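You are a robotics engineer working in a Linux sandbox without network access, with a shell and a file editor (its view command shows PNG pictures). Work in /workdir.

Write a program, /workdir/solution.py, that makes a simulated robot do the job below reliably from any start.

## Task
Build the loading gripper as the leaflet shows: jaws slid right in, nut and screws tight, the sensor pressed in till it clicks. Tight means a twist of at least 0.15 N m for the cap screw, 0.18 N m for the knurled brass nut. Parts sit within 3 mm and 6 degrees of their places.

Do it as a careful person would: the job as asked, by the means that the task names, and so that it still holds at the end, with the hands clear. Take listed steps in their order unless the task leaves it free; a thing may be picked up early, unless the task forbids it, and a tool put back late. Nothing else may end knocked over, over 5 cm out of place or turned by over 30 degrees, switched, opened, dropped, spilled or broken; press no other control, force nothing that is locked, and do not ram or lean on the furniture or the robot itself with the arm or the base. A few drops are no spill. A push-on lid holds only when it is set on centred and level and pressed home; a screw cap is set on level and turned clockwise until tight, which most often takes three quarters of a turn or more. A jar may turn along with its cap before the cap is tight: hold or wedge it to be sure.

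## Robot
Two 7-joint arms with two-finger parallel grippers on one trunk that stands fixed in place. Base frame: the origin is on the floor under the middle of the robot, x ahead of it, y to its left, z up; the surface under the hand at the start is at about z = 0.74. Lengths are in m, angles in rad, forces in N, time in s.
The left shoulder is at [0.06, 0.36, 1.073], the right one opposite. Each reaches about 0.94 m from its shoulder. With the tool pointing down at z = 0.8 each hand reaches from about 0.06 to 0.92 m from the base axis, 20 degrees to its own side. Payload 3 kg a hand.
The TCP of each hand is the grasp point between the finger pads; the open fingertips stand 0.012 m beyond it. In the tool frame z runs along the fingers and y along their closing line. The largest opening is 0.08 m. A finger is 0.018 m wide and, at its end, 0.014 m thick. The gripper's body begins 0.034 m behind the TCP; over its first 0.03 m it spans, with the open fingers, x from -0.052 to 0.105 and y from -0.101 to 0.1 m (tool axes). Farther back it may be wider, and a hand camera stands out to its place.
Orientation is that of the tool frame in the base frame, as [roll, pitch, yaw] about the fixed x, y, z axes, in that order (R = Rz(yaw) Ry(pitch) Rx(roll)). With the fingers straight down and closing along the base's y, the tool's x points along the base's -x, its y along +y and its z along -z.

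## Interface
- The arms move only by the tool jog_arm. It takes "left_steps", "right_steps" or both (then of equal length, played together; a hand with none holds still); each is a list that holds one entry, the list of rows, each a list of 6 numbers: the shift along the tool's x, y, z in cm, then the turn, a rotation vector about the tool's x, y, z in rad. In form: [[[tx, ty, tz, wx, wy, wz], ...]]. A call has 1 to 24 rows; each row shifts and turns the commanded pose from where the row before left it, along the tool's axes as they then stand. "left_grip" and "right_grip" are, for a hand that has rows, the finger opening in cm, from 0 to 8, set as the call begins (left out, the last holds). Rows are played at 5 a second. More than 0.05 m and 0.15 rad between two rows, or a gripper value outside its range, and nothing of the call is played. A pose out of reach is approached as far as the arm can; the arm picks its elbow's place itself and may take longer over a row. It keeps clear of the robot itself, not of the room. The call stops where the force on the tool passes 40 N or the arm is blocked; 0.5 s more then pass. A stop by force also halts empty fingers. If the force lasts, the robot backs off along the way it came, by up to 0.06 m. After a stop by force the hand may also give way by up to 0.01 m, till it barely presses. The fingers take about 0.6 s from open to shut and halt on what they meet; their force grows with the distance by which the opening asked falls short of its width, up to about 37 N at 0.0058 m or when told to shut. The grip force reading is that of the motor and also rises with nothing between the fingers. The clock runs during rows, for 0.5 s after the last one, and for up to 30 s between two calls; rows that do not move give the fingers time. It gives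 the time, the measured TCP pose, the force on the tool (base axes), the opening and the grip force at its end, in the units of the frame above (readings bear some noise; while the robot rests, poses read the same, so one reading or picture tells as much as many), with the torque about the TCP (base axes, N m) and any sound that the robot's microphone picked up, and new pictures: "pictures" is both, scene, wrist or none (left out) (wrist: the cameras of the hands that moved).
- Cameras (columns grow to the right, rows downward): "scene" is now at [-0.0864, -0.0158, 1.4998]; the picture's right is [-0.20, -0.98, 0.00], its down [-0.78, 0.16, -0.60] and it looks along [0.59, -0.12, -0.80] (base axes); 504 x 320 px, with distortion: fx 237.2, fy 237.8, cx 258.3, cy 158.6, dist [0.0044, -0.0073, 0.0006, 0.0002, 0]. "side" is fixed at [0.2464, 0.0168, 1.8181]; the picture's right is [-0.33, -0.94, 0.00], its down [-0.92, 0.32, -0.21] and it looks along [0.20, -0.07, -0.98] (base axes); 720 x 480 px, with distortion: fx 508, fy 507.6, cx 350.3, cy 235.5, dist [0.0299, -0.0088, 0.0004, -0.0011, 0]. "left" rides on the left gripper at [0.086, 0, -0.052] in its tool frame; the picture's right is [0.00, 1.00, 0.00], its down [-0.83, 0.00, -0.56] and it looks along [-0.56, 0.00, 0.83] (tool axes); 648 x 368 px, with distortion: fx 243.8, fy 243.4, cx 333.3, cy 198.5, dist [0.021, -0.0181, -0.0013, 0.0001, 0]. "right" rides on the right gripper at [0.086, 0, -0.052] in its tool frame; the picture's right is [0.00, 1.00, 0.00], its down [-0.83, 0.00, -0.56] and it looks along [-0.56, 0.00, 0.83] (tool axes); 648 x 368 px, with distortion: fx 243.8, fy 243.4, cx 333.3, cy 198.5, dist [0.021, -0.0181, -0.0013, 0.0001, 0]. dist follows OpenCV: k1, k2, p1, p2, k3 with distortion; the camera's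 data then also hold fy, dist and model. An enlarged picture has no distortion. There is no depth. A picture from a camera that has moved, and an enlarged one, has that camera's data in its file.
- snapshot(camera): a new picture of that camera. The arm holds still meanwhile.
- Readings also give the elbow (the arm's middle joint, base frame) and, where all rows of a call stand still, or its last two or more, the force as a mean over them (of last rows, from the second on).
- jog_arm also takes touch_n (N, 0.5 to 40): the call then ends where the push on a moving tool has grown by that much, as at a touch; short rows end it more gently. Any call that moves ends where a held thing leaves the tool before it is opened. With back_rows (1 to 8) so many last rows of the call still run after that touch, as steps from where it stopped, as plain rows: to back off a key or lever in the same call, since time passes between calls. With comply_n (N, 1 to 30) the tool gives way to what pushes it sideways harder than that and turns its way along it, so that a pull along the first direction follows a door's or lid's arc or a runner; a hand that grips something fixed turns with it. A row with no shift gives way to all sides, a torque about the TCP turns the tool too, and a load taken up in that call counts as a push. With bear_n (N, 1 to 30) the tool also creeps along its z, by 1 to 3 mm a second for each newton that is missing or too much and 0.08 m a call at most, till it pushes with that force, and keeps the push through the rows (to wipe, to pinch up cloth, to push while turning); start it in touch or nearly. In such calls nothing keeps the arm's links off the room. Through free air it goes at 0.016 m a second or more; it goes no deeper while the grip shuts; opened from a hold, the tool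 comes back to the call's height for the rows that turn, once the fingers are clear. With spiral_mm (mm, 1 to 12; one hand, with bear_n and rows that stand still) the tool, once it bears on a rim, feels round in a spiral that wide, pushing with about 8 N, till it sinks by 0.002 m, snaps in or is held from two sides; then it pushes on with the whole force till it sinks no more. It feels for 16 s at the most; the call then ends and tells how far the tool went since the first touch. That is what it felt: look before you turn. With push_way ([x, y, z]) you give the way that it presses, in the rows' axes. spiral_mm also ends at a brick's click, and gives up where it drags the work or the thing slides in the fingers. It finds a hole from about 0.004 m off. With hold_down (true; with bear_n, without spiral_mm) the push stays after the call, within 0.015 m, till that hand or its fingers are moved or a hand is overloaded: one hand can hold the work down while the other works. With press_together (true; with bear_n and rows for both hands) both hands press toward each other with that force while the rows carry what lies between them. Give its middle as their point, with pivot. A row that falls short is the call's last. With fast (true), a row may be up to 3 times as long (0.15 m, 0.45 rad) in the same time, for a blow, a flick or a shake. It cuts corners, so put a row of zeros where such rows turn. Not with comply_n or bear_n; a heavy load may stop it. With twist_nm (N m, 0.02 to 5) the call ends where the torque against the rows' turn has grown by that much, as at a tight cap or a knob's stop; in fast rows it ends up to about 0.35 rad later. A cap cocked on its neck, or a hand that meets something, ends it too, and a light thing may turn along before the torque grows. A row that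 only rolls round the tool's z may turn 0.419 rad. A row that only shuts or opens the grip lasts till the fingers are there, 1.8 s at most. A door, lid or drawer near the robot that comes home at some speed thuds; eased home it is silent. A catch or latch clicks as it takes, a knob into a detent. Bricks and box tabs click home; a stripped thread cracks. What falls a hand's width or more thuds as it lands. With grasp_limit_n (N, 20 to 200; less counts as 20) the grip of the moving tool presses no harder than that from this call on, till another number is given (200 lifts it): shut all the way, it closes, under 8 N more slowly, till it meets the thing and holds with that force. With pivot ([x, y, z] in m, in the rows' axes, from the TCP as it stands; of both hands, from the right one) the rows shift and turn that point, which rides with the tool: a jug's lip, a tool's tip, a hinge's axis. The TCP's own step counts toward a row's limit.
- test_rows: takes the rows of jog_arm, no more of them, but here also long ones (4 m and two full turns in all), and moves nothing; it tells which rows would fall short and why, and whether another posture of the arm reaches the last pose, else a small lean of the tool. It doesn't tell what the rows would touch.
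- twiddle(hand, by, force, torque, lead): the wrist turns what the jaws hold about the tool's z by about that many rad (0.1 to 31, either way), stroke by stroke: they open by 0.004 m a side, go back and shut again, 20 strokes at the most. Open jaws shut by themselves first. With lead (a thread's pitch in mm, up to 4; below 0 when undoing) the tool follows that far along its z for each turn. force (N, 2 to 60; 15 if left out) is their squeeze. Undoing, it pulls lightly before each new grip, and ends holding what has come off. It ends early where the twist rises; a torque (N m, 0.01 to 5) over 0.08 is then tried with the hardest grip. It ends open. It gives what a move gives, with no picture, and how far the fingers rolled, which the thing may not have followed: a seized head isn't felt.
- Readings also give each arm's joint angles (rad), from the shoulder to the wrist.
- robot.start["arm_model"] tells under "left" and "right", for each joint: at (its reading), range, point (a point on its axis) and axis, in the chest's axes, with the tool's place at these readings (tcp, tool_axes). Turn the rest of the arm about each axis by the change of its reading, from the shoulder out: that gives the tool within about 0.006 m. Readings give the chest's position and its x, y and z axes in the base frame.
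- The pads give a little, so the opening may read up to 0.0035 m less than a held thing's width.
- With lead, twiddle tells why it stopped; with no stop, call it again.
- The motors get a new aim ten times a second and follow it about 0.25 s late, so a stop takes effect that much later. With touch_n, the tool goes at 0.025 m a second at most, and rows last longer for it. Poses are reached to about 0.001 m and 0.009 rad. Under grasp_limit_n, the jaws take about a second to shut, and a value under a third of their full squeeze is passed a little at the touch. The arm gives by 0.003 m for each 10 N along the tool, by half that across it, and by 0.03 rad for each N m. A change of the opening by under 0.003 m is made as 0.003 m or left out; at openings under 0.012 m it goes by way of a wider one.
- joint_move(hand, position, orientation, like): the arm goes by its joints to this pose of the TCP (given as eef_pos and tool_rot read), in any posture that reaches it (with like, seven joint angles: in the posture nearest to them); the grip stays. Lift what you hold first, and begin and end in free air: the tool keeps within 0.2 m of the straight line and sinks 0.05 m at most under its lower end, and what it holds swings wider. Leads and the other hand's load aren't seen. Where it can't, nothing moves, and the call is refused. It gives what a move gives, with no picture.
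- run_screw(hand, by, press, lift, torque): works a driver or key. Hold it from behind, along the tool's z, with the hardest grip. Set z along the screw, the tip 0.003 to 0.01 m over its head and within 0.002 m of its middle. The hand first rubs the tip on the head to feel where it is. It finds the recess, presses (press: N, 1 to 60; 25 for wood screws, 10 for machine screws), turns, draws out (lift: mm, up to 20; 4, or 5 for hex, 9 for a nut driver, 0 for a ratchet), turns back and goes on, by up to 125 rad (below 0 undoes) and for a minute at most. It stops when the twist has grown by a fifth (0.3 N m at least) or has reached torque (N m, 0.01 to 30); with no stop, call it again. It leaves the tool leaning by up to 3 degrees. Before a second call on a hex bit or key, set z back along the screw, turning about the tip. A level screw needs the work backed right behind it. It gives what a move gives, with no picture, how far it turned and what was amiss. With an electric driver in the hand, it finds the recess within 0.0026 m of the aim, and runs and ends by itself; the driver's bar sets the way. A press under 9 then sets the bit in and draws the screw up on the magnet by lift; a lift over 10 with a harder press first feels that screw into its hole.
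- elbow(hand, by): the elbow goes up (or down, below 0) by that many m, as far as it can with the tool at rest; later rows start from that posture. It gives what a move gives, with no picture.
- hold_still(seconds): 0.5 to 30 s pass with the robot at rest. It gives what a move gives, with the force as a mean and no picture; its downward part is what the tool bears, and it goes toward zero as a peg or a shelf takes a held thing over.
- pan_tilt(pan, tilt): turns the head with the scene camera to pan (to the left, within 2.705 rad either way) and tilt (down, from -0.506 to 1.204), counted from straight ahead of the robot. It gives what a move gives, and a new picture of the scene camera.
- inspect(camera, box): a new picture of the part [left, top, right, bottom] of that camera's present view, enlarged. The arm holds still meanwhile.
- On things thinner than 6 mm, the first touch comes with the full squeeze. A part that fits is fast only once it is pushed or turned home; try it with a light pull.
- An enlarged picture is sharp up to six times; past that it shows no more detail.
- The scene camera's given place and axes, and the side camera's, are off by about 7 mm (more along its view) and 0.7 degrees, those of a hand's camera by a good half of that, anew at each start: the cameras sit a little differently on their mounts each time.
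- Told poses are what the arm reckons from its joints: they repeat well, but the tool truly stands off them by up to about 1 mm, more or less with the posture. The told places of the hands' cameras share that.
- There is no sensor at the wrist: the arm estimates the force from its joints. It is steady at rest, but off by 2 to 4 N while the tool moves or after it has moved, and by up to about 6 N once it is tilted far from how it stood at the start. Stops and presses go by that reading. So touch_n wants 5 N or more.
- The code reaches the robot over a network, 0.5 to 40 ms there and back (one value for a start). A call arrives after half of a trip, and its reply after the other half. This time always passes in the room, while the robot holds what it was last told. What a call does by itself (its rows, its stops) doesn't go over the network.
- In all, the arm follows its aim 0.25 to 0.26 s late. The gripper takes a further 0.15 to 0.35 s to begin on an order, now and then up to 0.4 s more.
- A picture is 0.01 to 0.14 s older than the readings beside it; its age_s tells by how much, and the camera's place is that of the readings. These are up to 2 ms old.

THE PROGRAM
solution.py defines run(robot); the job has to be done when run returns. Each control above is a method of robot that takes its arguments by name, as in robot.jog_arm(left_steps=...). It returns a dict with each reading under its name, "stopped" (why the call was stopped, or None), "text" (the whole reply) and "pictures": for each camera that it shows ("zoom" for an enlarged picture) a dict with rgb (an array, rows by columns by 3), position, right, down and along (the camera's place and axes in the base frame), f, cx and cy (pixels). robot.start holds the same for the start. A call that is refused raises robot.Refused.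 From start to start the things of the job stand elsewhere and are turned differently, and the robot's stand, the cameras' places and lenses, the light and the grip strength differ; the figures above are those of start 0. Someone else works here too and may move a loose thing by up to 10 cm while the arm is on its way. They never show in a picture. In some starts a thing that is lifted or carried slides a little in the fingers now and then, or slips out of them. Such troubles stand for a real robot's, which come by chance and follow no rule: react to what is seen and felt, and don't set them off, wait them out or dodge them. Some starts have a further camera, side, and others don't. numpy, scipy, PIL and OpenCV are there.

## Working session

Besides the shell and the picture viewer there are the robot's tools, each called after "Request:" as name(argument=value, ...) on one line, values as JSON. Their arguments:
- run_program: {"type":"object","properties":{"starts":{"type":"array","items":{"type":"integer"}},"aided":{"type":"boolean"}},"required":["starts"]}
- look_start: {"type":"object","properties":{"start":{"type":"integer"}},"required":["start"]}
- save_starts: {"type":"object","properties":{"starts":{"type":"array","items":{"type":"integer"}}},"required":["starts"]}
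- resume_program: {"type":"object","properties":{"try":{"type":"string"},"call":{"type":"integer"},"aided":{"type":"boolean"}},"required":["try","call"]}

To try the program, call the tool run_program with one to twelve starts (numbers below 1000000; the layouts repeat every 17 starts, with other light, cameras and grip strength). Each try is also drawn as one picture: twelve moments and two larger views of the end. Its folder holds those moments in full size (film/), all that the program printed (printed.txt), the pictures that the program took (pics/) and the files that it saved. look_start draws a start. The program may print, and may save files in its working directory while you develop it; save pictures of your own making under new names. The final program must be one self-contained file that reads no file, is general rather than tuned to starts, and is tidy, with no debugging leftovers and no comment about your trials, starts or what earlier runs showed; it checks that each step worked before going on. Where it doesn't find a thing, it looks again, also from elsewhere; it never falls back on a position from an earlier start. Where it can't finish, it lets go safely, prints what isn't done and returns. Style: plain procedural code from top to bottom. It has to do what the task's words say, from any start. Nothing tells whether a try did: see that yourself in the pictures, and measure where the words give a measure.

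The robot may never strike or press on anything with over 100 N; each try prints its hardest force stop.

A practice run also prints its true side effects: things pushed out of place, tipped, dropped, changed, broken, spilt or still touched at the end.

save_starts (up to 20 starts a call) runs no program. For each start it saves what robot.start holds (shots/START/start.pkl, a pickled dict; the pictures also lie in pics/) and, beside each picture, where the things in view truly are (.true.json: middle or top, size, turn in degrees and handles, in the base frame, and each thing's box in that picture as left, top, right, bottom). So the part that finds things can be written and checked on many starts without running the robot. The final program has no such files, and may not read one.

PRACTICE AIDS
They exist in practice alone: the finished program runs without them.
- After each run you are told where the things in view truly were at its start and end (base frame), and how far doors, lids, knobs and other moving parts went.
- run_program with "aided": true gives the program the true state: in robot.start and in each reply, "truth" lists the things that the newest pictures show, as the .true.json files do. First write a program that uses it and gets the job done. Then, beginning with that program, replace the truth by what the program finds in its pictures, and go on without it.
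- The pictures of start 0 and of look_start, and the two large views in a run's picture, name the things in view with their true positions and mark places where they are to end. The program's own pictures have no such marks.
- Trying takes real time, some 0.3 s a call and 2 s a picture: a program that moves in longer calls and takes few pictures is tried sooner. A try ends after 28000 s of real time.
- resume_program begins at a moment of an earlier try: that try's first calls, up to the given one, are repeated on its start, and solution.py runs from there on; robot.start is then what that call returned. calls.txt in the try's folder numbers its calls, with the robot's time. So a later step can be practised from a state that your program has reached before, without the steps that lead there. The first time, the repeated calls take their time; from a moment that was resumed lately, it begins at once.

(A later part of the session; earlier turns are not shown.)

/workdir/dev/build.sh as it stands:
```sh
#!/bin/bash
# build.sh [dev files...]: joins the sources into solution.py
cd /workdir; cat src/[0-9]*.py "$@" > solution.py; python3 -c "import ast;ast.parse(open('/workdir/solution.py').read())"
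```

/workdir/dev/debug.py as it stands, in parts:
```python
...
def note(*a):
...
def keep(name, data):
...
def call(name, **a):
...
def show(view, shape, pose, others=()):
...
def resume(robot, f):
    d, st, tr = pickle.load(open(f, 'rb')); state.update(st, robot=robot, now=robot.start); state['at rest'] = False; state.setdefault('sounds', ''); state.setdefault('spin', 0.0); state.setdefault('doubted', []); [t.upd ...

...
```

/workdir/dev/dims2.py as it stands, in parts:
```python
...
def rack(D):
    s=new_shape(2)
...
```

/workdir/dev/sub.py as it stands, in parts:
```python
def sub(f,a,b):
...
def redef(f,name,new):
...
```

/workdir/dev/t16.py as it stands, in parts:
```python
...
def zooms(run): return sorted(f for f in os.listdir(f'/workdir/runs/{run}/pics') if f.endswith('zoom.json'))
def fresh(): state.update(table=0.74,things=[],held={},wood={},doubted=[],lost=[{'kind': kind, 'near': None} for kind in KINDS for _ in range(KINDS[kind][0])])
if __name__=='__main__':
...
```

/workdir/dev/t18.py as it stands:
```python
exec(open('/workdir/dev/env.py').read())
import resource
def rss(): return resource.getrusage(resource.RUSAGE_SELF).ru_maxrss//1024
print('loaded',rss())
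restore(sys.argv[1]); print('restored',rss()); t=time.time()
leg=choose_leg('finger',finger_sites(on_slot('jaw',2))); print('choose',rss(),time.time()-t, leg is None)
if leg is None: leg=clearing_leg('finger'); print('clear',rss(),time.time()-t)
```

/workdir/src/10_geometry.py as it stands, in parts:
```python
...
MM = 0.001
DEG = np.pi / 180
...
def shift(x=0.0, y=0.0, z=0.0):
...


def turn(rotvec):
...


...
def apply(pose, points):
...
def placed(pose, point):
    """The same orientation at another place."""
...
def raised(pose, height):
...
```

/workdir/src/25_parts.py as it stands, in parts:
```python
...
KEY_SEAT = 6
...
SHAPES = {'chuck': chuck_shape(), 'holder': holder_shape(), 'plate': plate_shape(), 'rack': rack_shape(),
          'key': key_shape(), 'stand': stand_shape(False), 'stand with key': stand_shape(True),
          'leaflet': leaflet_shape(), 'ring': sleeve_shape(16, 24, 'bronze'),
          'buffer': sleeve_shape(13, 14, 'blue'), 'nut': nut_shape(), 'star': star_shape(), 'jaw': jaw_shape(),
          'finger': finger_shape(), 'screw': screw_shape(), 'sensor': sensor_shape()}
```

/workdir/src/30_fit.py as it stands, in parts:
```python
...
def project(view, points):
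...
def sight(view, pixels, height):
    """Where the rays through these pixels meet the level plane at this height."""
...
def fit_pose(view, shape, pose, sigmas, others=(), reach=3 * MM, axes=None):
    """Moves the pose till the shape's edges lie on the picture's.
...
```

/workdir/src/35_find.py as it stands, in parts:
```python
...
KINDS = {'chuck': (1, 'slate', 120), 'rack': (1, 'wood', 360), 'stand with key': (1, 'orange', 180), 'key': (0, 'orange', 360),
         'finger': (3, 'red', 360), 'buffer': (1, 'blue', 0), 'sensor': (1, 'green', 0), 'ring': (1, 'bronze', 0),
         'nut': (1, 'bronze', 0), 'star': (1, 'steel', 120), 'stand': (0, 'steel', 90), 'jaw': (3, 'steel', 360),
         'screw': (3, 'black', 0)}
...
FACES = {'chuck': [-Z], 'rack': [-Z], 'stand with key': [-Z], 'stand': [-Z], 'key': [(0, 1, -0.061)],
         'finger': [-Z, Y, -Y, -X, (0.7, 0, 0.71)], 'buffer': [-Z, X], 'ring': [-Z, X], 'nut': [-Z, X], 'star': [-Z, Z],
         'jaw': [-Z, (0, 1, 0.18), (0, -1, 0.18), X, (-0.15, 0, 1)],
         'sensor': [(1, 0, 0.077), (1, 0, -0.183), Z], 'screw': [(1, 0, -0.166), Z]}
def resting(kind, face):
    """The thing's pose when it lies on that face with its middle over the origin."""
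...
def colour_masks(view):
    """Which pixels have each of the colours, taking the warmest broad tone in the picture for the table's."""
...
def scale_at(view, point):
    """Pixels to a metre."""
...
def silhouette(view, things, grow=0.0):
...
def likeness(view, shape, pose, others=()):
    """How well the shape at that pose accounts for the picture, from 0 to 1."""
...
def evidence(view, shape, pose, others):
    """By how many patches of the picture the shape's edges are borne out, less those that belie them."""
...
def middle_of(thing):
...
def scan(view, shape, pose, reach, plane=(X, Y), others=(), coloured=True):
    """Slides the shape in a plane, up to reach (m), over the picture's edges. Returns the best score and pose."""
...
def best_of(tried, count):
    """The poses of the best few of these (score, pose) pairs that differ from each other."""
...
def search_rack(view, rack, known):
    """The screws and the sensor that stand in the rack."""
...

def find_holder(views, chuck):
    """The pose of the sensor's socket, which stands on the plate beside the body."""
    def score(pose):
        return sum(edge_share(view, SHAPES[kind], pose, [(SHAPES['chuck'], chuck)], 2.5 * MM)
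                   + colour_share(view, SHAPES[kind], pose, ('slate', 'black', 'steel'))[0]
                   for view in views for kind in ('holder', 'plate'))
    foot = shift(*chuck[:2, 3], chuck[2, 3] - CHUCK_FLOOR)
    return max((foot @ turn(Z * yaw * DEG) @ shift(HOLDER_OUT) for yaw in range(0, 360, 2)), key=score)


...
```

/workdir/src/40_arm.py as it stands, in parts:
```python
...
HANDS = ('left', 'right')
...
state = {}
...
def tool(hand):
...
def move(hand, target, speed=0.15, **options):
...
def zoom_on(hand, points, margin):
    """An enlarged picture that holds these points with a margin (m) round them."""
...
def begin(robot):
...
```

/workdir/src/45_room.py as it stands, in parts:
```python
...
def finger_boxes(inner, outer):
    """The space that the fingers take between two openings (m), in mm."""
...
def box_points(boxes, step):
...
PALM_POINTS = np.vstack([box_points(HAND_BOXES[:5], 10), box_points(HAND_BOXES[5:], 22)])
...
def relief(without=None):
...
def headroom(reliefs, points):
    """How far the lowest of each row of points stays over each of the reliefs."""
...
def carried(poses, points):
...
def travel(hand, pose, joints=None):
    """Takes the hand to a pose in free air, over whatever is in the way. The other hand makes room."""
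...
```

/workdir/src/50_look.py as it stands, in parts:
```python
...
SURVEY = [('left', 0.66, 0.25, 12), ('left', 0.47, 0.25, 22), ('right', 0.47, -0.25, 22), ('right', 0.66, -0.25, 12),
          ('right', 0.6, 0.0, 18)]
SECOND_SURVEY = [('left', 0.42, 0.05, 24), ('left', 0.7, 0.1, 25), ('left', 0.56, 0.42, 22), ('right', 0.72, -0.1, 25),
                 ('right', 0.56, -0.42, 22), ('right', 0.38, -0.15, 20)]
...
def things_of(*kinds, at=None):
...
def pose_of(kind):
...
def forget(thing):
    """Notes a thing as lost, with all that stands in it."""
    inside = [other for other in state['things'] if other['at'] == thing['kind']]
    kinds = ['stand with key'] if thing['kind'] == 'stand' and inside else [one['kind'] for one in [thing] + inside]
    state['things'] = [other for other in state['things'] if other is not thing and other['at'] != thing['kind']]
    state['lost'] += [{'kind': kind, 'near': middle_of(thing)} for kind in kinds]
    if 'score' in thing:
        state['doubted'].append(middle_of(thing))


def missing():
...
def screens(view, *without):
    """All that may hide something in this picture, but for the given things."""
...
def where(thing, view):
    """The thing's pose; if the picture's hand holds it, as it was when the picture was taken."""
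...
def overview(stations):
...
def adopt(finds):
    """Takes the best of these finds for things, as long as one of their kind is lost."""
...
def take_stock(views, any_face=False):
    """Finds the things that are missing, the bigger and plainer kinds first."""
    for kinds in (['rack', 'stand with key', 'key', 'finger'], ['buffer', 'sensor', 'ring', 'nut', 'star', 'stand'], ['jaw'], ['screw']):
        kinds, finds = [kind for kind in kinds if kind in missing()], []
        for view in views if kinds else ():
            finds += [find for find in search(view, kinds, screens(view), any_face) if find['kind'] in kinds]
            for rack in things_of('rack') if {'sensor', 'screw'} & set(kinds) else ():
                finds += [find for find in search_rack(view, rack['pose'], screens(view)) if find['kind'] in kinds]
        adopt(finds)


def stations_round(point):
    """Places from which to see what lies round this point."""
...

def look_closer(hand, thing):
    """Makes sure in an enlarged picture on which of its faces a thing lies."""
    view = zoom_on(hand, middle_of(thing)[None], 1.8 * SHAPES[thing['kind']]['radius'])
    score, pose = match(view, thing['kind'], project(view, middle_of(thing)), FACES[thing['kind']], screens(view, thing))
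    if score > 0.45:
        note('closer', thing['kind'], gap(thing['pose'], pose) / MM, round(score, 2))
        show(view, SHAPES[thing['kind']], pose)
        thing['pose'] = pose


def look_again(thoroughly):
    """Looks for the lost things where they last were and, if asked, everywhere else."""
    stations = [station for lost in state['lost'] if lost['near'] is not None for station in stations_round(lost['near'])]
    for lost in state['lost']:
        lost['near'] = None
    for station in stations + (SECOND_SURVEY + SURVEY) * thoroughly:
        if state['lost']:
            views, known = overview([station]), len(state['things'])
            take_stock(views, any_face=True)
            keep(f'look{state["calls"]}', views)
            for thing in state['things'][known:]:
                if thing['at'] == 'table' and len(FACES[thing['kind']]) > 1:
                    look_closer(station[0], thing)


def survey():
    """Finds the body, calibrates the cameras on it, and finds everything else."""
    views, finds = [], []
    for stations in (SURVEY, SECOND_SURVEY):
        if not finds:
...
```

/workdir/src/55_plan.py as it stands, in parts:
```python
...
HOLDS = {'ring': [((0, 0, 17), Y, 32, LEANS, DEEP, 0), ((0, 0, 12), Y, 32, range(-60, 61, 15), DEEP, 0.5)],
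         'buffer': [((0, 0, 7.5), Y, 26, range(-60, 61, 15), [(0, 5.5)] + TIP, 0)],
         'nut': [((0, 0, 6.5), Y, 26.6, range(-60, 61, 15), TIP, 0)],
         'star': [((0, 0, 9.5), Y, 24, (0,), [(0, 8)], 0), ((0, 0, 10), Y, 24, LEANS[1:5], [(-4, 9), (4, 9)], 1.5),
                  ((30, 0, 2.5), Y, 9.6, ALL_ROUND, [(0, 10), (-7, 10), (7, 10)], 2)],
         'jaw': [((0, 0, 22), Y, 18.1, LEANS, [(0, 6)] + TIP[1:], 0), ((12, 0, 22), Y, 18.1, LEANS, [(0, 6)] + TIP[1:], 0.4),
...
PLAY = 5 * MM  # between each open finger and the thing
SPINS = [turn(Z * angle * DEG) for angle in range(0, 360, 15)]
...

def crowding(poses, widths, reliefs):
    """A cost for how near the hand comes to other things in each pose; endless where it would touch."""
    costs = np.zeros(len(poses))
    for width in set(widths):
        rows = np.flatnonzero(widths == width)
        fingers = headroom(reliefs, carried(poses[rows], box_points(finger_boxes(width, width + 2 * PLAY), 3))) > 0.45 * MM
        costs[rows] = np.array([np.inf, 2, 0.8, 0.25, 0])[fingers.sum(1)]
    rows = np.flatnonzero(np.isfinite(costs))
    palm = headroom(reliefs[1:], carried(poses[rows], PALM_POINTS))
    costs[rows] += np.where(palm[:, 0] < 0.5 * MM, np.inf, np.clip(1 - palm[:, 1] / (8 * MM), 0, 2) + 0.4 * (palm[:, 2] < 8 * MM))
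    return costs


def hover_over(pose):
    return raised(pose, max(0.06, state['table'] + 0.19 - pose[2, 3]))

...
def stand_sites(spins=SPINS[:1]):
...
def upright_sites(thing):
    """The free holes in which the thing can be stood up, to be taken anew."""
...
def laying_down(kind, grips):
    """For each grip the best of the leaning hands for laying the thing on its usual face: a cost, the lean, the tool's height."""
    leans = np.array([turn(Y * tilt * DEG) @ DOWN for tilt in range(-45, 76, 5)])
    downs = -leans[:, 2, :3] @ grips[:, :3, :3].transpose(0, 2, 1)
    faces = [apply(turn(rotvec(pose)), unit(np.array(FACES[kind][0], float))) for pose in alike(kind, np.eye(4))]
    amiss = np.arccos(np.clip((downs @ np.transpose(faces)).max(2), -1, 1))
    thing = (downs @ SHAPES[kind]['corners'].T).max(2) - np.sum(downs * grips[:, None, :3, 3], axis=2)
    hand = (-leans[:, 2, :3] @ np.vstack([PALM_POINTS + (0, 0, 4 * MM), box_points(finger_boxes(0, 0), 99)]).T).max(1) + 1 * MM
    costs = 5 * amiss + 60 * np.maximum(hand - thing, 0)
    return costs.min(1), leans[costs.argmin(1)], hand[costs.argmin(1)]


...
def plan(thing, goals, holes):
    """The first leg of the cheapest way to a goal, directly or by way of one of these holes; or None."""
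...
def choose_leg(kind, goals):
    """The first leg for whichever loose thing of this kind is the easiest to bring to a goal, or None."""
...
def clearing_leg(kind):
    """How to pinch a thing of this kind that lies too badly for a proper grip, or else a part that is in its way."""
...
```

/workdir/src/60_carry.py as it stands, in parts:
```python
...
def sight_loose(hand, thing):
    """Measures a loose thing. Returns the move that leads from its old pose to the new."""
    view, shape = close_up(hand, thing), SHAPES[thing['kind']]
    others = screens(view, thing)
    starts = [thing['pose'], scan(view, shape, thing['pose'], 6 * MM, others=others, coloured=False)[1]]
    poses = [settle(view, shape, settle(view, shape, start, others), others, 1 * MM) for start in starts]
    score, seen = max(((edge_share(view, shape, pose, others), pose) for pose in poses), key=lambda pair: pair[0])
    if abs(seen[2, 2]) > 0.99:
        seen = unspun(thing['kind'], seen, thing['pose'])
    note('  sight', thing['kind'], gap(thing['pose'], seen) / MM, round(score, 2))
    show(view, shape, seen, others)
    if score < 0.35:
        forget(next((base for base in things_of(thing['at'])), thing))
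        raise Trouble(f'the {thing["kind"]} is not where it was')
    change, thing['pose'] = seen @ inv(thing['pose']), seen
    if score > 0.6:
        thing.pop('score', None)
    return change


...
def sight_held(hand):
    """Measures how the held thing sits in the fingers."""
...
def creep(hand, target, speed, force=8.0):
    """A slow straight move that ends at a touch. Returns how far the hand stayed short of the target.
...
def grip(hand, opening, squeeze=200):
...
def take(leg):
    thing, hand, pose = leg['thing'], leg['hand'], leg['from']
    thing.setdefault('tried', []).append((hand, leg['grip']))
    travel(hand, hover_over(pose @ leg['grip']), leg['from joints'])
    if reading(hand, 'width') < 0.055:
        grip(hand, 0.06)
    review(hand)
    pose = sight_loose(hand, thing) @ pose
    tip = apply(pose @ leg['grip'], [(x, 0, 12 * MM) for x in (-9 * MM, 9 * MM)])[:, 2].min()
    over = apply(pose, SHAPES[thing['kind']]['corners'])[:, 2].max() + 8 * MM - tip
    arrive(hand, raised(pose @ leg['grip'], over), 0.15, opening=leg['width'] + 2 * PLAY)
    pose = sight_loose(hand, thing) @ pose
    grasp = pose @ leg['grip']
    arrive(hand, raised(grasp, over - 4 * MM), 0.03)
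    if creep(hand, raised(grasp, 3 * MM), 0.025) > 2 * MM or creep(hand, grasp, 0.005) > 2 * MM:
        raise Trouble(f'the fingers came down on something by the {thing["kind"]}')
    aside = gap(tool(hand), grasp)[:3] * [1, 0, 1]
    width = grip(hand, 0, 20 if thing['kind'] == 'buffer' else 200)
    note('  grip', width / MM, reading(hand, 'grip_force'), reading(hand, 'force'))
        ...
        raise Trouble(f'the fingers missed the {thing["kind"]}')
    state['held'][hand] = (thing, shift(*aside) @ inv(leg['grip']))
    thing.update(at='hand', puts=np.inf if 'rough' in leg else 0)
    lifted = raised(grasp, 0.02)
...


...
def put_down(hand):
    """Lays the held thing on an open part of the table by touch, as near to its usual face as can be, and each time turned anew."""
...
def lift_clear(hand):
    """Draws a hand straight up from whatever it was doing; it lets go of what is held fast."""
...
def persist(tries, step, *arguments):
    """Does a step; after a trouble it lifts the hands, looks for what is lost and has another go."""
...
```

```bash
cd /workdir; cat > /tmp/ed.py <<'E'
exec(open('dev/sub.py').read())
redef('55','crowding','''
def crowding(poses, widths, reliefs):
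    """A cost for how near the hand comes to other things in each pose; endless where it would touch."""
    if len(poses) > 300:  # in portions, to spare memory
        return np.r_[crowding(poses[::2], widths[::2], reliefs), crowding(poses[1::2], widths[1::2], reliefs)][np.argsort(np.r_[0:len(poses):2, 1:len(poses):2])]
    costs = np.zeros(len(poses))
    for width in set(widths):
        rows = np.flatnonzero(widths == width)
        fingers = headroom(reliefs, carried(poses[rows], box_points(finger_boxes(width, width + 2 * PLAY), 3))) > 0.45 * MM
        costs[rows] = np.array([np.inf, 2, 0.8, 0.25, 0])[fingers.sum(1)]
    rows = np.flatnonzero(np.isfinite(costs))
    palm = headroom(reliefs[1:], carried(poses[rows], PALM_POINTS))
    costs[rows] += np.where(palm[:, 0] < 0.5 * MM, np.inf, np.clip(1 - palm[:, 1] / (8 * MM), 0, 2) + 0.4 * (palm[:, 2] < 8 * MM))
    return costs
''')
sub('55','''        return np.r_[crowding(poses[::2], widths[::2], reliefs), crowding(poses[1::2], widths[1::2], reliefs)][np.argsort(np.r_[0:len(poses):2, 1:len(poses):2])]
''','''        return np.concatenate([crowding(poses[i:i + 300], widths[i:i + 300], reliefs) for i in range(0, len(poses), 300)])
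''')
sub('55','''    thing = (downs @ SHAPES[kind]['corners'].T).max(2) - np.sum''','''    thing = np.array([(down @ SHAPES[kind]['corners'].T).max(1) for down in downs]) - np.sum''')
sub('55','''    amiss = np.arccos(np.clip((downs @ np.transpose(faces)).max(2), -1, 1))''','''    amiss = np.arccos(np.clip([(down @ np.transpose(faces)).max(1) for down in downs], -1, 1))''')

redef('35','settle','''
def settle(view, shape, pose, others=(), reach=3 * MM, propped=False):
    """Fits a thing that lies on a level face, or one that rests on its lowest corner and is propped up by another."""
    corners = apply(pose, shape['corners'])
    pivot = corners[corners[:, 2].argmin()] if propped else apply(pose, shape['middle'])
    tipping = [1.5 * MM, 0.15, 0.15] if propped else [0.4 * MM, 0.003, 0.003]
    return fit_pose(view, shape, pose, [8 * MM, 8 * MM, *tipping, 0.3], others, reach, shift(*pivot))[0]
''')
redef('35','match','''
def any_faces(kind):
    """Directions that between them come near whatever side of a thing may point down."""
    period = KINDS[kind][2]
    return [(np.sin(tilt) * np.cos(spin), np.sin(tilt) * np.sin(spin), np.cos(tilt)) for tilt in np.arange(7.5, 180, 15) * DEG
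            for spin in (np.arange(0, period, 18 / np.sin(tilt)) * DEG if period else [0])]


def placings(view, kind, pixel, face, floor):
    """Scores and rough poses of the thing lying on that face round that pixel, one for each way that it may be turned."""
    shape, rest = SHAPES[kind], resting(kind, face)
    point = sight(view, pixel, floor + apply(rest, shape['filling'].get(KINDS[kind][1], shape['corners']))[:, 2].mean())
    period = KINDS[kind][2] if abs(rest[2, 2]) > 0.999 else 360
    return [scan(view, shape, shift(*point[:2], floor) @ turn(Z * yaw * DEG) @ rest, 0.8 * shape['radius'])
            for yaw in np.arange(0, max(period, 1), min(15, 0.4 / shape['radius']))]


def match(view, kind, pixel, faces, others=(), floor=None):
    """The likeness and pose of the thing of this kind that best explains the picture round that pixel.

    It lies on the table on one of these faces or, if the height of a floor is given, propped up on that."""
    shape, propped = SHAPES[kind], floor is not None
    tried = [placings(view, kind, pixel, face, floor or state['table']) for face in faces]
    starts = best_of(sum(tried, []), 24) if propped else [pose for ways in tried for pose in best_of(ways, 4)]
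    poses = [settle(view, shape, settle(view, shape, pose, others, 4 * MM, propped), others, 2 * MM, propped) for pose in starts]
    scores = [likeness(view, shape, pose, others) for pose in poses]
    # A face with few edges fits almost anything, so of the likely poses the one that explains the most wins.
    return max((pair for pair in zip(scores, poses) if pair[0] >= 0.75 * max(scores)),
               key=lambda pair: evidence(view, shape, pair[1], others), default=(0.0, None))
''')
sub('35','''def find_holder(''','''def search_stand(view, stand, known):
    """The key, if it stands in its stand."""
    shape, seat = SHAPES['key'], placed(state['key at first'], apply(stand, Z * KEY_SEAT * MM))
    poses = [fit_pose(view, shape, seat @ turn(Z * yaw * DEG), [0.5 * MM, 0.5 * MM, 1 * MM, 0.02, 0.02, 0.1], known, 4 * MM)[0]
             for yaw in range(-90, 90, 10)]
    return [{'kind': 'key', 'pose': pose, 'score': likeness(view, shape, pose, known), 'at': 'stand'} for pose in poses]


def patches(view, kind, near, known):
    """Middles of the thickest patches of the kind's colour round this place, whatever they lie on."""
    colour, radius = KINDS[kind][1], SHAPES[kind]['radius']
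    rivals = [({'solids': [solid for solid in shape['solids'] if solid['colour'] == colour]}, pose) for shape, pose in known]
    mask = np.uint8(colour_masks(view)[colour] & ~silhouette(view, rivals, 2 * MM))
    depth = cv2.distanceTransform(cv2.morphologyEx(mask, cv2.MORPH_CLOSE, np.ones((3, 3))), cv2.DIST_L2, 3)
    pixels = np.stack(np.meshgrid(*map(np.arange, mask.shape[::-1])), -1)
    depth[np.linalg.norm(sight(view, pixels, state['table'] + 0.02)[..., :2] - near[:2], axis=2) > 0.08 + radius] = 0
    for _ in range(4):
        thickness, pixel = cv2.minMaxLoc(depth)[1::2]
        if thickness >= 1.4:
            yield np.array(pixel, float)
        cv2.circle(depth, pixel, int(1.2 * radius * scale_at(view, sight(view, pixel, state['table']))), 0, -1)


def find_holder(''')
sub('50','''                finds += [find for find in search_rack(view, rack['pose'], screens(view)) if find['kind'] in kinds]
''','''                finds += [find for find in search_rack(view, rack['pose'], screens(view)) if find['kind'] in kinds]
            for stand in things_of('stand') if 'key' in kinds else ():
                finds += search_stand(view, stand['pose'], screens(view))
''')
sub('50','''    state['lost'] += [{'kind': kind, 'near': middle_of(thing)} for kind in kinds]''','''    state['lost'] += [{'kind': kind, 'near': middle_of(thing), 'sought': False} for kind in kinds]''')
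sub('40',''''near': None} for kind''',''''near': None, 'sought': True} for kind''')
redef('50','look_closer','''
def floor_behind(view, pixel, without=None):
    """The height of what the ray through this pixel comes down on."""
    points = np.array([sight(view, pixel, state['table'] + height) for height in np.arange(0.11, -0.003, -0.002)])
    room = headroom(relief(without)[2:3], points[:, None])[:, 0]
    return (points[:, 2] - room)[np.argmax(room <= 0)]


def look_closer(hand, kind, point, thing=None):
    """Makes out in an enlarged picture how a thing of this kind lies at that point: flat on the table, or else on or against another."""
    view = zoom_on(hand, point[None], 1.8 * SHAPES[kind]['radius'])
    pixel, others = project(view, point), screens(view, thing)
    score, pose = match(view, kind, pixel, FACES[kind], others)
    find = {'kind': kind, 'pose': pose, 'score': score, 'at': 'table', 'propped': False}
    for floor in {state['table'], floor_behind(view, pixel, thing)} if score < 0.7 else ():
        score, pose = match(view, kind, pixel, any_faces(kind), others, floor)
        note('  propped', kind, floor, round(score, 2))
        if score - 0.1 > find['score']:
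            find.update(pose=pose, score=score - 0.1, propped=True)
    note('closer', kind, middle_of(find), round(find['score'], 2), find['propped'])
    show(view, SHAPES[kind], find['pose'], others)
    return find


def look_aloft(kind, near):
    """Looks for a lost thing on and against the others round the place where it was lost."""
    for station in stations_round(near):
        for view in overview([station]) if kind in missing() else ():
            keep(f'look{state["calls"]}', [view])
            for pixel in patches(view, kind, near, screens(view)):
                if kind in missing():
                    adopt([look_closer(station[0], kind, sight(view, pixel, floor_behind(view, pixel) + 5 * MM))])
''')
redef('50','look_again','''
def look_again(thoroughly):
    """Looks for the lost things where they last were and, if asked, everywhere else."""
    stations = [station for lost in state['lost'] if not lost['sought'] for station in stations_round(lost['near'])]
    for lost in state['lost']:
        lost['sought'] = True
    for station in stations + (SECOND_SURVEY + SURVEY) * thoroughly:
        if state['lost']:
            views, known = overview([station]), len(state['things'])
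            take_stock(views, any_face=True)
            keep(f'look{state["calls"]}', views)
            for thing in state['things'][known:]:
                if thing['at'] == 'table' and thing['kind'] in HOLDS:
                    find = look_closer(station[0], thing['kind'], middle_of(thing), thing)
                    thing.update(find if find['score'] > 0.45 else {})
    for lost in list(state['lost']) if thoroughly else ():
        if lost['near'] is not None and lost['kind'] in HOLDS:
            look_aloft(lost['kind'], lost['near'])
''')
sub('60','''    poses = [settle(view, shape, settle(view, shape, start, others), others, 1 * MM) for start in starts]''',
'''    poses = [settle(view, shape, settle(view, shape, start, others, 3 * MM, propped), others, 1 * MM, propped) for start in starts]''')
sub('60','''    others = screens(view, thing)
    starts = [thing['pose'], scan(view, shape, thing['pose'], 6 * MM''','''    others, propped = screens(view, thing), thing.get('propped')
    starts = [thing['pose'], scan(view, shape, thing['pose'], 6 * MM''')
sub('60',"thing.update(at='hand', puts=","thing.update(at='hand', propped=False, puts=")
E
python3 /tmp/ed.py; sed -i "s/state.setdefault('doubted', \[\]);/state.setdefault('doubted', []); [l.setdefault('sought', True) for l in state['lost']];/" dev/debug.py; python3 dev/t18.py runs/041_start15/finger1.pkl; cat dev/e40.py dev/e41.py; grep -n CHECKPOINT runs/041_start21/log.txt runs/041_start14/log.txt| cut -c1-100; grep -n "plan screw\|plan sensor" runs/041_start21/log.txt
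```

```text
loaded 98
restored 100
choose 132 0.18900322914123535 True
clearing finger left 1.18 1.19 [0.682 0.122 0.765] 0.012 10 2507
clear 171 7.015965461730957

logged_call = call
def call(name, **a):
    r = logged_call(name, **a)
    if name in ('jog_arm', 'joint_move'):
        s = state['robot'].snapshot(camera='scene')
        note('   truth', name, tool('right')[:3, 3], reading('right', 'joint angles'), [(t['name'], t['centre']) for t in s.get('truth', []) if 'key' in t['name']])
    return r
def run(robot):
    resume(robot, '/workdir/runs/037_start3/checking_the_jaws.pkl'); state['calls'] = 982
    try: persist(1, return_key)
    except Trouble as t: print(t)

def run(robot):
    for cam in ('scene', 'right'):
        print([(t['name'], t['centre']) for t in robot.snapshot(camera=cam).get('truth', []) if 'key' in t['name']])
runs/041_start21/log.txt:29:[64 c48] CHECKPOINT finding the parts
runs/041_start21/log.txt:47:[125 c76] CHECKPOINT the ring
runs/041_start21/log.txt:67:[161 c107] CHECKPOINT jaw0
runs/041_start21/log.txt:88:[201 c137] CHECKPOINT jaw1
runs/041_start21/log.txt:109:[242 c168] CHECKPOINT jaw2
runs/041_start21/log.txt:111:[242 c168] CHECKPOINT the jaws
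runs/041_start21/log.txt:129:[272 c196] CHECKPOINT the buffer
runs/041_start21/log.txt:146:[303 c223] CHECKPOINT the star
runs/041_start21/log.txt:164:[340 c252] CHECKPOINT nut on
runs/041_start21/log.txt:180:[508 c273] CHECKPOINT the nut
runs/041_start21/log.txt:198:[541 c302] CHECKPOINT finger0
runs/041_start21/log.txt:216:[573 c331] CHECKPOINT finger1
runs/041_start21/log.txt:234:[604 c360] CHECKPOINT finger2
runs/041_start21/log.txt:235:[604 c360] CHECKPOINT the fingers
runs/041_start21/log.txt:253:[646 c390] CHECKPOINT screw0
runs/041_start21/log.txt:271:[689 c419] CHECKPOINT screw1
runs/041_start21/log.txt:289:[722 c448] CHECKPOINT screw2
runs/041_start21/log.txt:345:[847 c542] CHECKPOINT tight0
runs/041_start21/log.txt:390:[955 c620] CHECKPOINT tight1
runs/041_start21/log.txt:443:[1072 c706] CHECKPOINT tight2
runs/041_start21/log.txt:444:[1072 c706] CHECKPOINT the screws
runs/041_start21/log.txt:483:[1169 c771] CHECKPOINT sensor in
runs/041_start21/log.txt:490:[1185 c782] CHECKPOINT the sensor
runs/041_start21/log.txt:500:[1200 c794] CHECKPOINT checking the jaws
runs/041_start21/log.txt:517:[1229 c821] CHECKPOINT putting the key back
runs/041_start14/log.txt:29:[60 c48] CHECKPOINT finding the parts
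runs/041_start14/log.txt:47:[121 c76] CHECKPOINT the ring
runs/041_start14/log.txt:67:[158 c106] CHECKPOINT jaw0
runs/041_start14/log.txt:88:[195 c137] CHECKPOINT jaw1
runs/041_start14/log.txt:145:[318 c226] CHECKPOINT jaw2
runs/041_start14/log.txt:147:[318 c226] CHECKPOINT the jaws
runs/041_start14/log.txt:167:[355 c256] CHECKPOINT the buffer
runs/041_start14/log.txt:184:[382 c283] CHECKPOINT the star
runs/041_start14/log.txt:202:[416 c311] CHECKPOINT nut on
runs/041_start14/log.txt:233:[641 c350] CHECKPOINT the nut
runs/041_start14/log.txt:251:[676 c378] CHECKPOINT finger0
runs/041_start14/log.txt:269:[708 c407] CHECKPOINT finger1
runs/041_start14/log.txt:300:[779 c460] CHECKPOINT finger2
runs/041_start14/log.txt:301:[779 c460] CHECKPOINT the fingers
runs/041_start14/log.txt:319:[813 c489] CHECKPOINT screw0
runs/041_start14/log.txt:337:[845 c517] CHECKPOINT screw1
runs/041_start14/log.txt:367:[912 c568] CHECKPOINT screw2
236:[604 c360] plan screw right to fitted 3.86 [ 0.38  -0.33   0.746] tilts [43, 37] grip [-7.859  0.    26.314]
254:[646 c390] plan screw right to fitted 4.62 [ 0.407 -0.264  0.746] tilts [13, 67] grip [-9.463  0.    21.673]
272:[689 c419] plan screw right to fitted 5.04 [ 0.447 -0.256  0.746] tilts [36, 45] grip [-8.485  0.    25.243]
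465:[1132 c741] plan sensor right to fitted 4.8 [ 0.428 -0.186  0.749] tilts [49, 45] grip [ 8.485  0.    39.121]
```

```bash
cd /workdir; cat > dev/e42.py <<'E'

def tell(word):
    for cam in ('scene', 'right'):
        r = state['robot'].snapshot(camera=cam); state['calls'] += 1
        note('   truth', cam, [(t['name'], t['centre']) for t in r.get('truth', []) if word in t['name']])
def drop(hand):
    thing, hold = state['held'].pop(hand); thing['pose'] = tool(hand) @ hold
    grip(hand, 0.07); call('hold_still', seconds=1.5); forget(thing)
def run(robot):
    begin(robot); persist(2, survey)
    rng = np.random.default_rng(int(abs(things_of('key')[0]['pose'][0, 3]) * 1e5))
    for n, (off, up) in enumerate([(0, -0.045), (6, -0.04), (10, -0.02), (5, 0)]):
        leg = choose_leg('key', stand_sites(SPINS)); take(leg); hand = leg['hand']
        a = rng.uniform(0, 6.28)
        move(hand, shift(off * MM * np.cos(a), off * MM * np.sin(a), up) @ tool(hand), 0.05)
        note('=== DROP KEY', n); drop(hand); move(hand, raised(tool(hand), 0.03)); tell('key')
        try: persist(5, return_key); print('key', n, 'back')
        except Trouble as t: print('key', n, t); break
    for n, kind in enumerate(['screw', 'screw', 'sensor', 'screw']):
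        try:
            thing = things_of(kind)[n % len(things_of(kind))]
            def holes(): return upright_sites({'kind': kind, 'at': 'table'})
            leg = plan(thing, holes(), [])
            if not leg: print('no leg', kind); continue
            take(leg); hand = leg['hand']
            rack = pose_of('rack'); spot = apply(rack, [rng.uniform(-0.07, 0.07), rng.uniform(-0.008, 0.008), 0.028 + 0.022])
            pose = shift(*spot - middle_of({'kind': kind, 'pose': tool(hand) @ state['held'][hand][1]})) @ tool(hand)
            travel(hand, raised(pose, 0.08)); creep(hand, pose, 0.025)
            note('=== DROP', kind, n); drop(hand); move(hand, raised(tool(hand), 0.08)); tell(kind)
            look_again(False)
            if state['lost']: look_again(True)
            print(kind, n, 'lost', missing(), [(middle_of(t).round(3).tolist(), t['at'], t.get('propped')) for t in things_of(kind)])
            thing = things_of(kind)[-1]
            if thing['at'] == 'table':
                leg = plan(thing, holes(), []) or clearing_leg(kind)
                take(leg); sight_held(leg['hand']); print('  taken'); put_down(leg['hand']); look_again(False)
        except Trouble as t:
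            print(kind, n, 'trouble', t)
            for hand in HANDS: lift_clear(hand)
            for hand in list(state['held']): put_down(hand)
            look_again(False)
E
dev/build.sh dev/debug.py dev/e42.py
```

```text
(no output)
```

Request:
run_program(starts=[14,2,4,11], aided=true)

```text
start 14: the program ran to its end; ended at 907 s after 531 calls; force stops 0; side effects: none; picture: runs/042_start14/film.png
truly, at the start (base frame, m): base jaw middle [0.679, 0.237, 0.757], turned 152.0 degrees; gripper finger middle [0.703, 0.123, 0.765], turned 79.0 degrees; base jaw middle [0.64, 0.338, 0.757], turned -52.0 degrees; gripper finger middle [0.725, 0.181, 0.765], turned -2.0 degrees; base jaw middle [0.749, 0.345, 0.757], turned -51.0 degrees; gripper finger middle [0.447, 0.091, 0.765], turned -141.0 degrees; bronze ring middle [0.545, 0.219, 0.752], turned -79.0 degrees; blue buffer middle [0.438, 0.263, 0.747], turned 5.0 degrees; pusher star middle [0.454, -0.004, 0.747], turned 31.0 degrees; cap screw middle [0.599, -0.071, 0.745], turned -140.0 degrees; cap screw middle [0.406, -0.105, 0.745], turned 151.0 degrees; cap screw middle [0.495, -0.104, 0.745], turned -129.0 degrees; knurled brass nut middle [0.459, -0.197, 0.746], turned 48.0 degrees; green sensor middle [0.668, -0.307, 0.749], turned 35.0 degrees; cross-handled hex key middle [0.712, -0.098, 0.798], turned -57.0 degrees; screw rack middle [0.56, -0.19, 0.754], turned -90.0 degrees
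truly, at the end (base frame, m): base jaw middle [0.679, 0.237, 0.757], turned 152.0 degrees; gripper finger middle [0.703, 0.123, 0.765], turned 79.0 degrees; base jaw middle [0.64, 0.338, 0.757], turned -52.0 degrees; gripper finger middle [0.725, 0.181, 0.765], turned -2.0 degrees; base jaw middle [0.749, 0.345, 0.757], turned -51.0 degrees; gripper finger middle [0.447, 0.091, 0.765], turned -141.0 degrees; bronze ring middle [0.545, 0.219, 0.752], turned -79.0 degrees; blue buffer middle [0.438, 0.263, 0.747], turned 5.0 degrees; pusher star middle [0.454, -0.004, 0.747], turned 31.0 degrees; cap screw middle [0.478, -0.135, 0.745], turned -165.0 degrees; cap screw middle [0.433, 0.179, 0.745], turned 53.0 degrees; cap screw middle [0.568, -0.187, 0.773], turned -129.0 degrees; knurled brass nut middle [0.458, -0.198, 0.746], turned 47.0 degrees; green sensor middle [0.556, -0.211, 0.778], turned 35.0 degrees; plated sleeve middle [0.475, -0.61, 0.769], turned -16.0 degrees; plated sleeve middle [0.547, -0.61, 0.769], turned 95.0 degrees
key 0 back
Trouble: it is not clear how the key sits in the fingers.
key 1 back
Trouble: it does not go down.
Trouble: the key is not where it was.
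Trouble: the key's stand is nowhere to be seen.
Trouble: the key's stand is nowhere to be seen.
Trouble: the key's stand is nowhere to be seen.
key 2 5 goes have failed
screw 0 lost ['stand with key'] [([0.599, -0.07, 0.746], 'table', None), ([0.406, -0.106, 0.746], 'table', None), ([0.71, -0.059, 0.746], 'table', None)]
  taken
no leg screw
sensor 2 lost [] [([0.556, -0.211, 0.777], 'table', True)]
sensor 2 trouble the fingers came down on something by the sensor
screw 3 trouble the left hand cannot reach there

start 2: the program crashed; ended at 613 s after 374 calls; force stops 0; side effects: none; picture: runs/042_start2/film.png
truly, at the start (base frame, m): base jaw middle [0.441, 0.103, 0.757], turned -15.0 degrees; gripper finger middle [0.641, 0.115, 0.765], turned -172.0 degrees; base jaw middle [0.428, 0.168, 0.757], turned -25.0 degrees; gripper finger middle [0.425, 0.287, 0.765], turned -16.0 degrees; base jaw middle [0.548, 0.266, 0.757], turned -43.0 degrees; gripper finger middle [0.319, 0.264, 0.765], turned 126.0 degrees; bronze ring middle [0.295, 0.073, 0.752], turned -139.0 degrees; blue buffer middle [0.532, 0.122, 0.747], turned 102.0 degrees; pusher star middle [0.326, -0.278, 0.747], turned 58.0 degrees; cap screw middle [0.379, -0.053, 0.745], turned -105.0 degrees; cap screw middle [0.39, -0.121, 0.745], turned 19.0 degrees; cap screw middle [0.568, -0.284, 0.745], turned 99.0 degrees; knurled brass nut middle [0.405, -0.391, 0.746], turned 74.0 degrees; green sensor middle [0.46, -0.352, 0.771], turned -90.0 degrees; cross-handled hex key middle [0.633, -0.251, 0.798], turned -115.0 degrees; screw rack middle [0.46, -0.29, 0.754], turned -90.0 degrees
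truly, at the end (base frame, m): base jaw middle [0.441, 0.103, 0.757], turned -15.0 degrees; gripper finger middle [0.641, 0.115, 0.765], turned -172.0 degrees; base jaw middle [0.428, 0.168, 0.757], turned -25.0 degrees; gripper finger middle [0.425, 0.287, 0.765], turned -16.0 degrees; base jaw middle [0.548, 0.266, 0.757], turned -43.0 degrees; gripper finger middle [0.319, 0.264, 0.765], turned 126.0 degrees; bronze ring middle [0.295, 0.073, 0.752], turned -139.0 degrees; blue buffer middle [0.532, 0.122, 0.747], turned 102.0 degrees; pusher star middle [0.326, -0.278, 0.747], turned 58.0 degrees; cap screw middle [0.379, -0.053, 0.745], turned -105.0 degrees; cap screw middle [0.39, -0.121, 0.745], turned 19.0 degrees; cap screw middle [0.568, -0.284, 0.745], turned 99.0 degrees; knurled brass nut middle [0.405, -0.391, 0.746], turned 74.0 degrees; green sensor middle [0.46, -0.352, 0.771], turned -90.0 degrees; cross-handled hex key middle [0.632, -0.242, 0.832], turned 65.0 degrees; key stand middle [0.633, -0.251, 0.76], turned -115.0 degrees
key 0 back
Trouble: the key slipped out of the right hand.
Trouble: the key slipped out of the right hand.
key 1 back
Trouble: the key is not where it was.
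key 2 back
Traceback (most recent call last):
  File "solution.py", line 2432, in run
    leg = choose_leg('key', stand_sites(SPINS)); take(leg); hand = leg['hand']
                                                 ~~~~^^^^^
  File "solution.py", line 1859, in take
    pose = sight_loose(hand, thing) @ pose
           ~~~~~~~~~~~^^^^^^^^^^^^^
  File "solution.py", line 1679, in sight_loose
    raise Trouble(f'the {thing["kind"]} is not where it was')
<run_path>.Trouble: the key is not where it was

start 4: the program crashed; ended at 379 s after 228 calls; force stops 0; side effects: none; picture: runs/042_start4/film.png
truly, at the start (base frame, m): base jaw middle [0.384, 0.07, 0.757], turned -88.0 degrees; gripper finger middle [0.507, 0.298, 0.765], turned 8.0 degrees; base jaw middle [0.531, 0.108, 0.757], turned 159.0 degrees; gripper finger middle [0.588, 0.275, 0.765], turned 43.0 degrees; base jaw middle [0.444, 0.185, 0.757], turned 35.0 degrees; gripper finger middle [0.647, 0.041, 0.765], turned 8.0 degrees; bronze ring middle [0.339, -0.043, 0.752], turned -17.0 degrees; blue buffer middle [0.447, 0.103, 0.747], turned 119.0 degrees; pusher star middle [0.443, -0.163, 0.747], turned 49.0 degrees; cap screw middle [0.447, -0.256, 0.745], turned -163.0 degrees; cap screw middle [0.407, -0.265, 0.745], turned 176.0 degrees; cap screw middle [0.381, -0.331, 0.745], turned 145.0 degrees; knurled brass nut middle [0.508, -0.484, 0.746], turned -153.0 degrees; green sensor middle [0.591, -0.375, 0.749], turned -63.0 degrees; cross-handled hex key middle [0.605, -0.249, 0.798], turned -67.0 degrees; screw rack middle [0.51, -0.34, 0.754], turned -90.0 degrees
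truly, at the end (base frame, m): base jaw middle [0.384, 0.07, 0.757], turned -88.0 degrees; gripper finger middle [0.507, 0.298, 0.765], turned 8.0 degrees; base jaw middle [0.531, 0.108, 0.757], turned 159.0 degrees; gripper finger middle [0.588, 0.275, 0.765], turned 43.0 degrees; base jaw middle [0.444, 0.185, 0.757], turned 35.0 degrees; gripper finger middle [0.647, 0.041, 0.765], turned 8.0 degrees; bronze ring middle [0.339, -0.043, 0.752], turned -17.0 degrees; blue buffer middle [0.447, 0.103, 0.747], turned 119.0 degrees; pusher star middle [0.443, -0.163, 0.747], turned 49.0 degrees; cap screw middle [0.447, -0.256, 0.745], turned -163.0 degrees; cap screw middle [0.407, -0.265, 0.745], turned 176.0 degrees; cap screw middle [0.381, -0.331, 0.745], turned 145.0 degrees; knurled brass nut middle [0.508, -0.484, 0.746], turned -153.0 degrees; green sensor middle [0.591, -0.375, 0.749], turned -63.0 degrees; cross-handled hex key middle [0.604, -0.26, 0.832], turned -67.0 degrees; key stand middle [0.604, -0.249, 0.76], turned -67.0 degrees
key 0 back
key 1 back
Trouble: the key is not where it was.
key 2 back
Traceback (most recent call last):
  File "solution.py", line 2432, in run
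    leg = choose_leg('key', stand_sites(SPINS)); take(leg); hand = leg['hand']
                                                 ~~~~^^^^^
  File "solution.py", line 1863, in take
    pose = sight_loose(hand, thing) @ pose
           ~~~~~~~~~~~^^^^^^^^^^^^^
  File "solution.py", line 1679, in sight_loose
    raise Trouble(f'the {thing["kind"]} is not where it was')
<run_path>.Trouble: the key is not where it was

start 11: the program ran to its end; ended at 645 s after 420 calls; force stops 0; side effects: none; picture: runs/042_start11/film.png
truly, at the start (base frame, m): base jaw middle [0.394, 0.006, 0.757], turned -101.0 degrees; gripper finger middle [0.55, 0.095, 0.765], turned 25.0 degrees; base jaw middle [0.409, 0.292, 0.757], turned -89.0 degrees; gripper finger middle [0.347, 0.267, 0.765], turned -56.0 degrees; base jaw middle [0.405, 0.207, 0.757], turned -85.0 degrees; gripper finger middle [0.541, 0.299, 0.765], turned 31.0 degrees; bronze ring middle [0.43, 0.388, 0.752], turned -77.0 degrees; blue buffer middle [0.471, 0.217, 0.747], turned 9.0 degrees; pusher star middle [0.331, 0.136, 0.747], turned 88.0 degrees; cap screw middle [0.55, -0.207, 0.745], turned 154.0 degrees; cap screw middle [0.311, -0.215, 0.745], turned 40.0 degrees; cap screw middle [0.402, -0.254, 0.745], turned 179.0 degrees; knurled brass nut middle [0.358, -0.355, 0.746], turned 75.0 degrees; green sensor middle [0.458, -0.419, 0.749], turned -147.0 degrees; cross-handled hex key middle [0.594, -0.295, 0.798], turned -55.0 degrees; key stand middle [0.594, -0.295, 0.76], turned -55.0 degrees
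truly, at the end (base frame, m): base jaw middle [0.394, 0.006, 0.757], turned -101.0 degrees; gripper finger middle [0.55, 0.095, 0.765], turned 25.0 degrees; base jaw middle [0.409, 0.292, 0.757], turned -89.0 degrees; gripper finger middle [0.347, 0.267, 0.765], turned -56.0 degrees; base jaw middle [0.405, 0.207, 0.757], turned -85.0 degrees; gripper finger middle [0.541, 0.299, 0.765], turned 31.0 degrees; bronze ring middle [0.43, 0.388, 0.752], turned -77.0 degrees; blue buffer middle [0.471, 0.217, 0.747], turned 9.0 degrees; pusher star middle [0.331, 0.136, 0.747], turned 88.0 degrees; cap screw middle [0.459, -0.257, 0.773], turned 154.0 degrees; cap screw middle [0.311, -0.215, 0.745], turned 40.0 degrees; cap screw middle [0.392, -0.151, 0.745], turned 154.0 degrees; knurled brass nut middle [0.358, -0.355, 0.746], turned 75.0 degrees; green sensor middle [0.458, -0.341, 0.777], turned -147.0 degrees; leaflet middle [0.785, 0.032, 0.873], turned -90.0 degrees
key 0 back
key 1 back
Trouble: the key is not where it was.
Trouble: the key's stand is nowhere to be seen.
Trouble: the key's stand is nowhere to be seen.
Trouble: the key's stand is nowhere to be seen.
Trouble: the key's stand is nowhere to be seen.
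key 2 5 goes have failed
screw 0 lost ['stand with key'] [([0.402, -0.255, 0.746], 'table', None), ([0.311, -0.217, 0.746], 'table', None), ([0.588, -0.039, 0.752], 'table', None)]
  taken
no leg screw
sensor 2 lost ['stand with key'] [([0.46, -0.353, 0.771], 'rack', None)]
no leg screw
```

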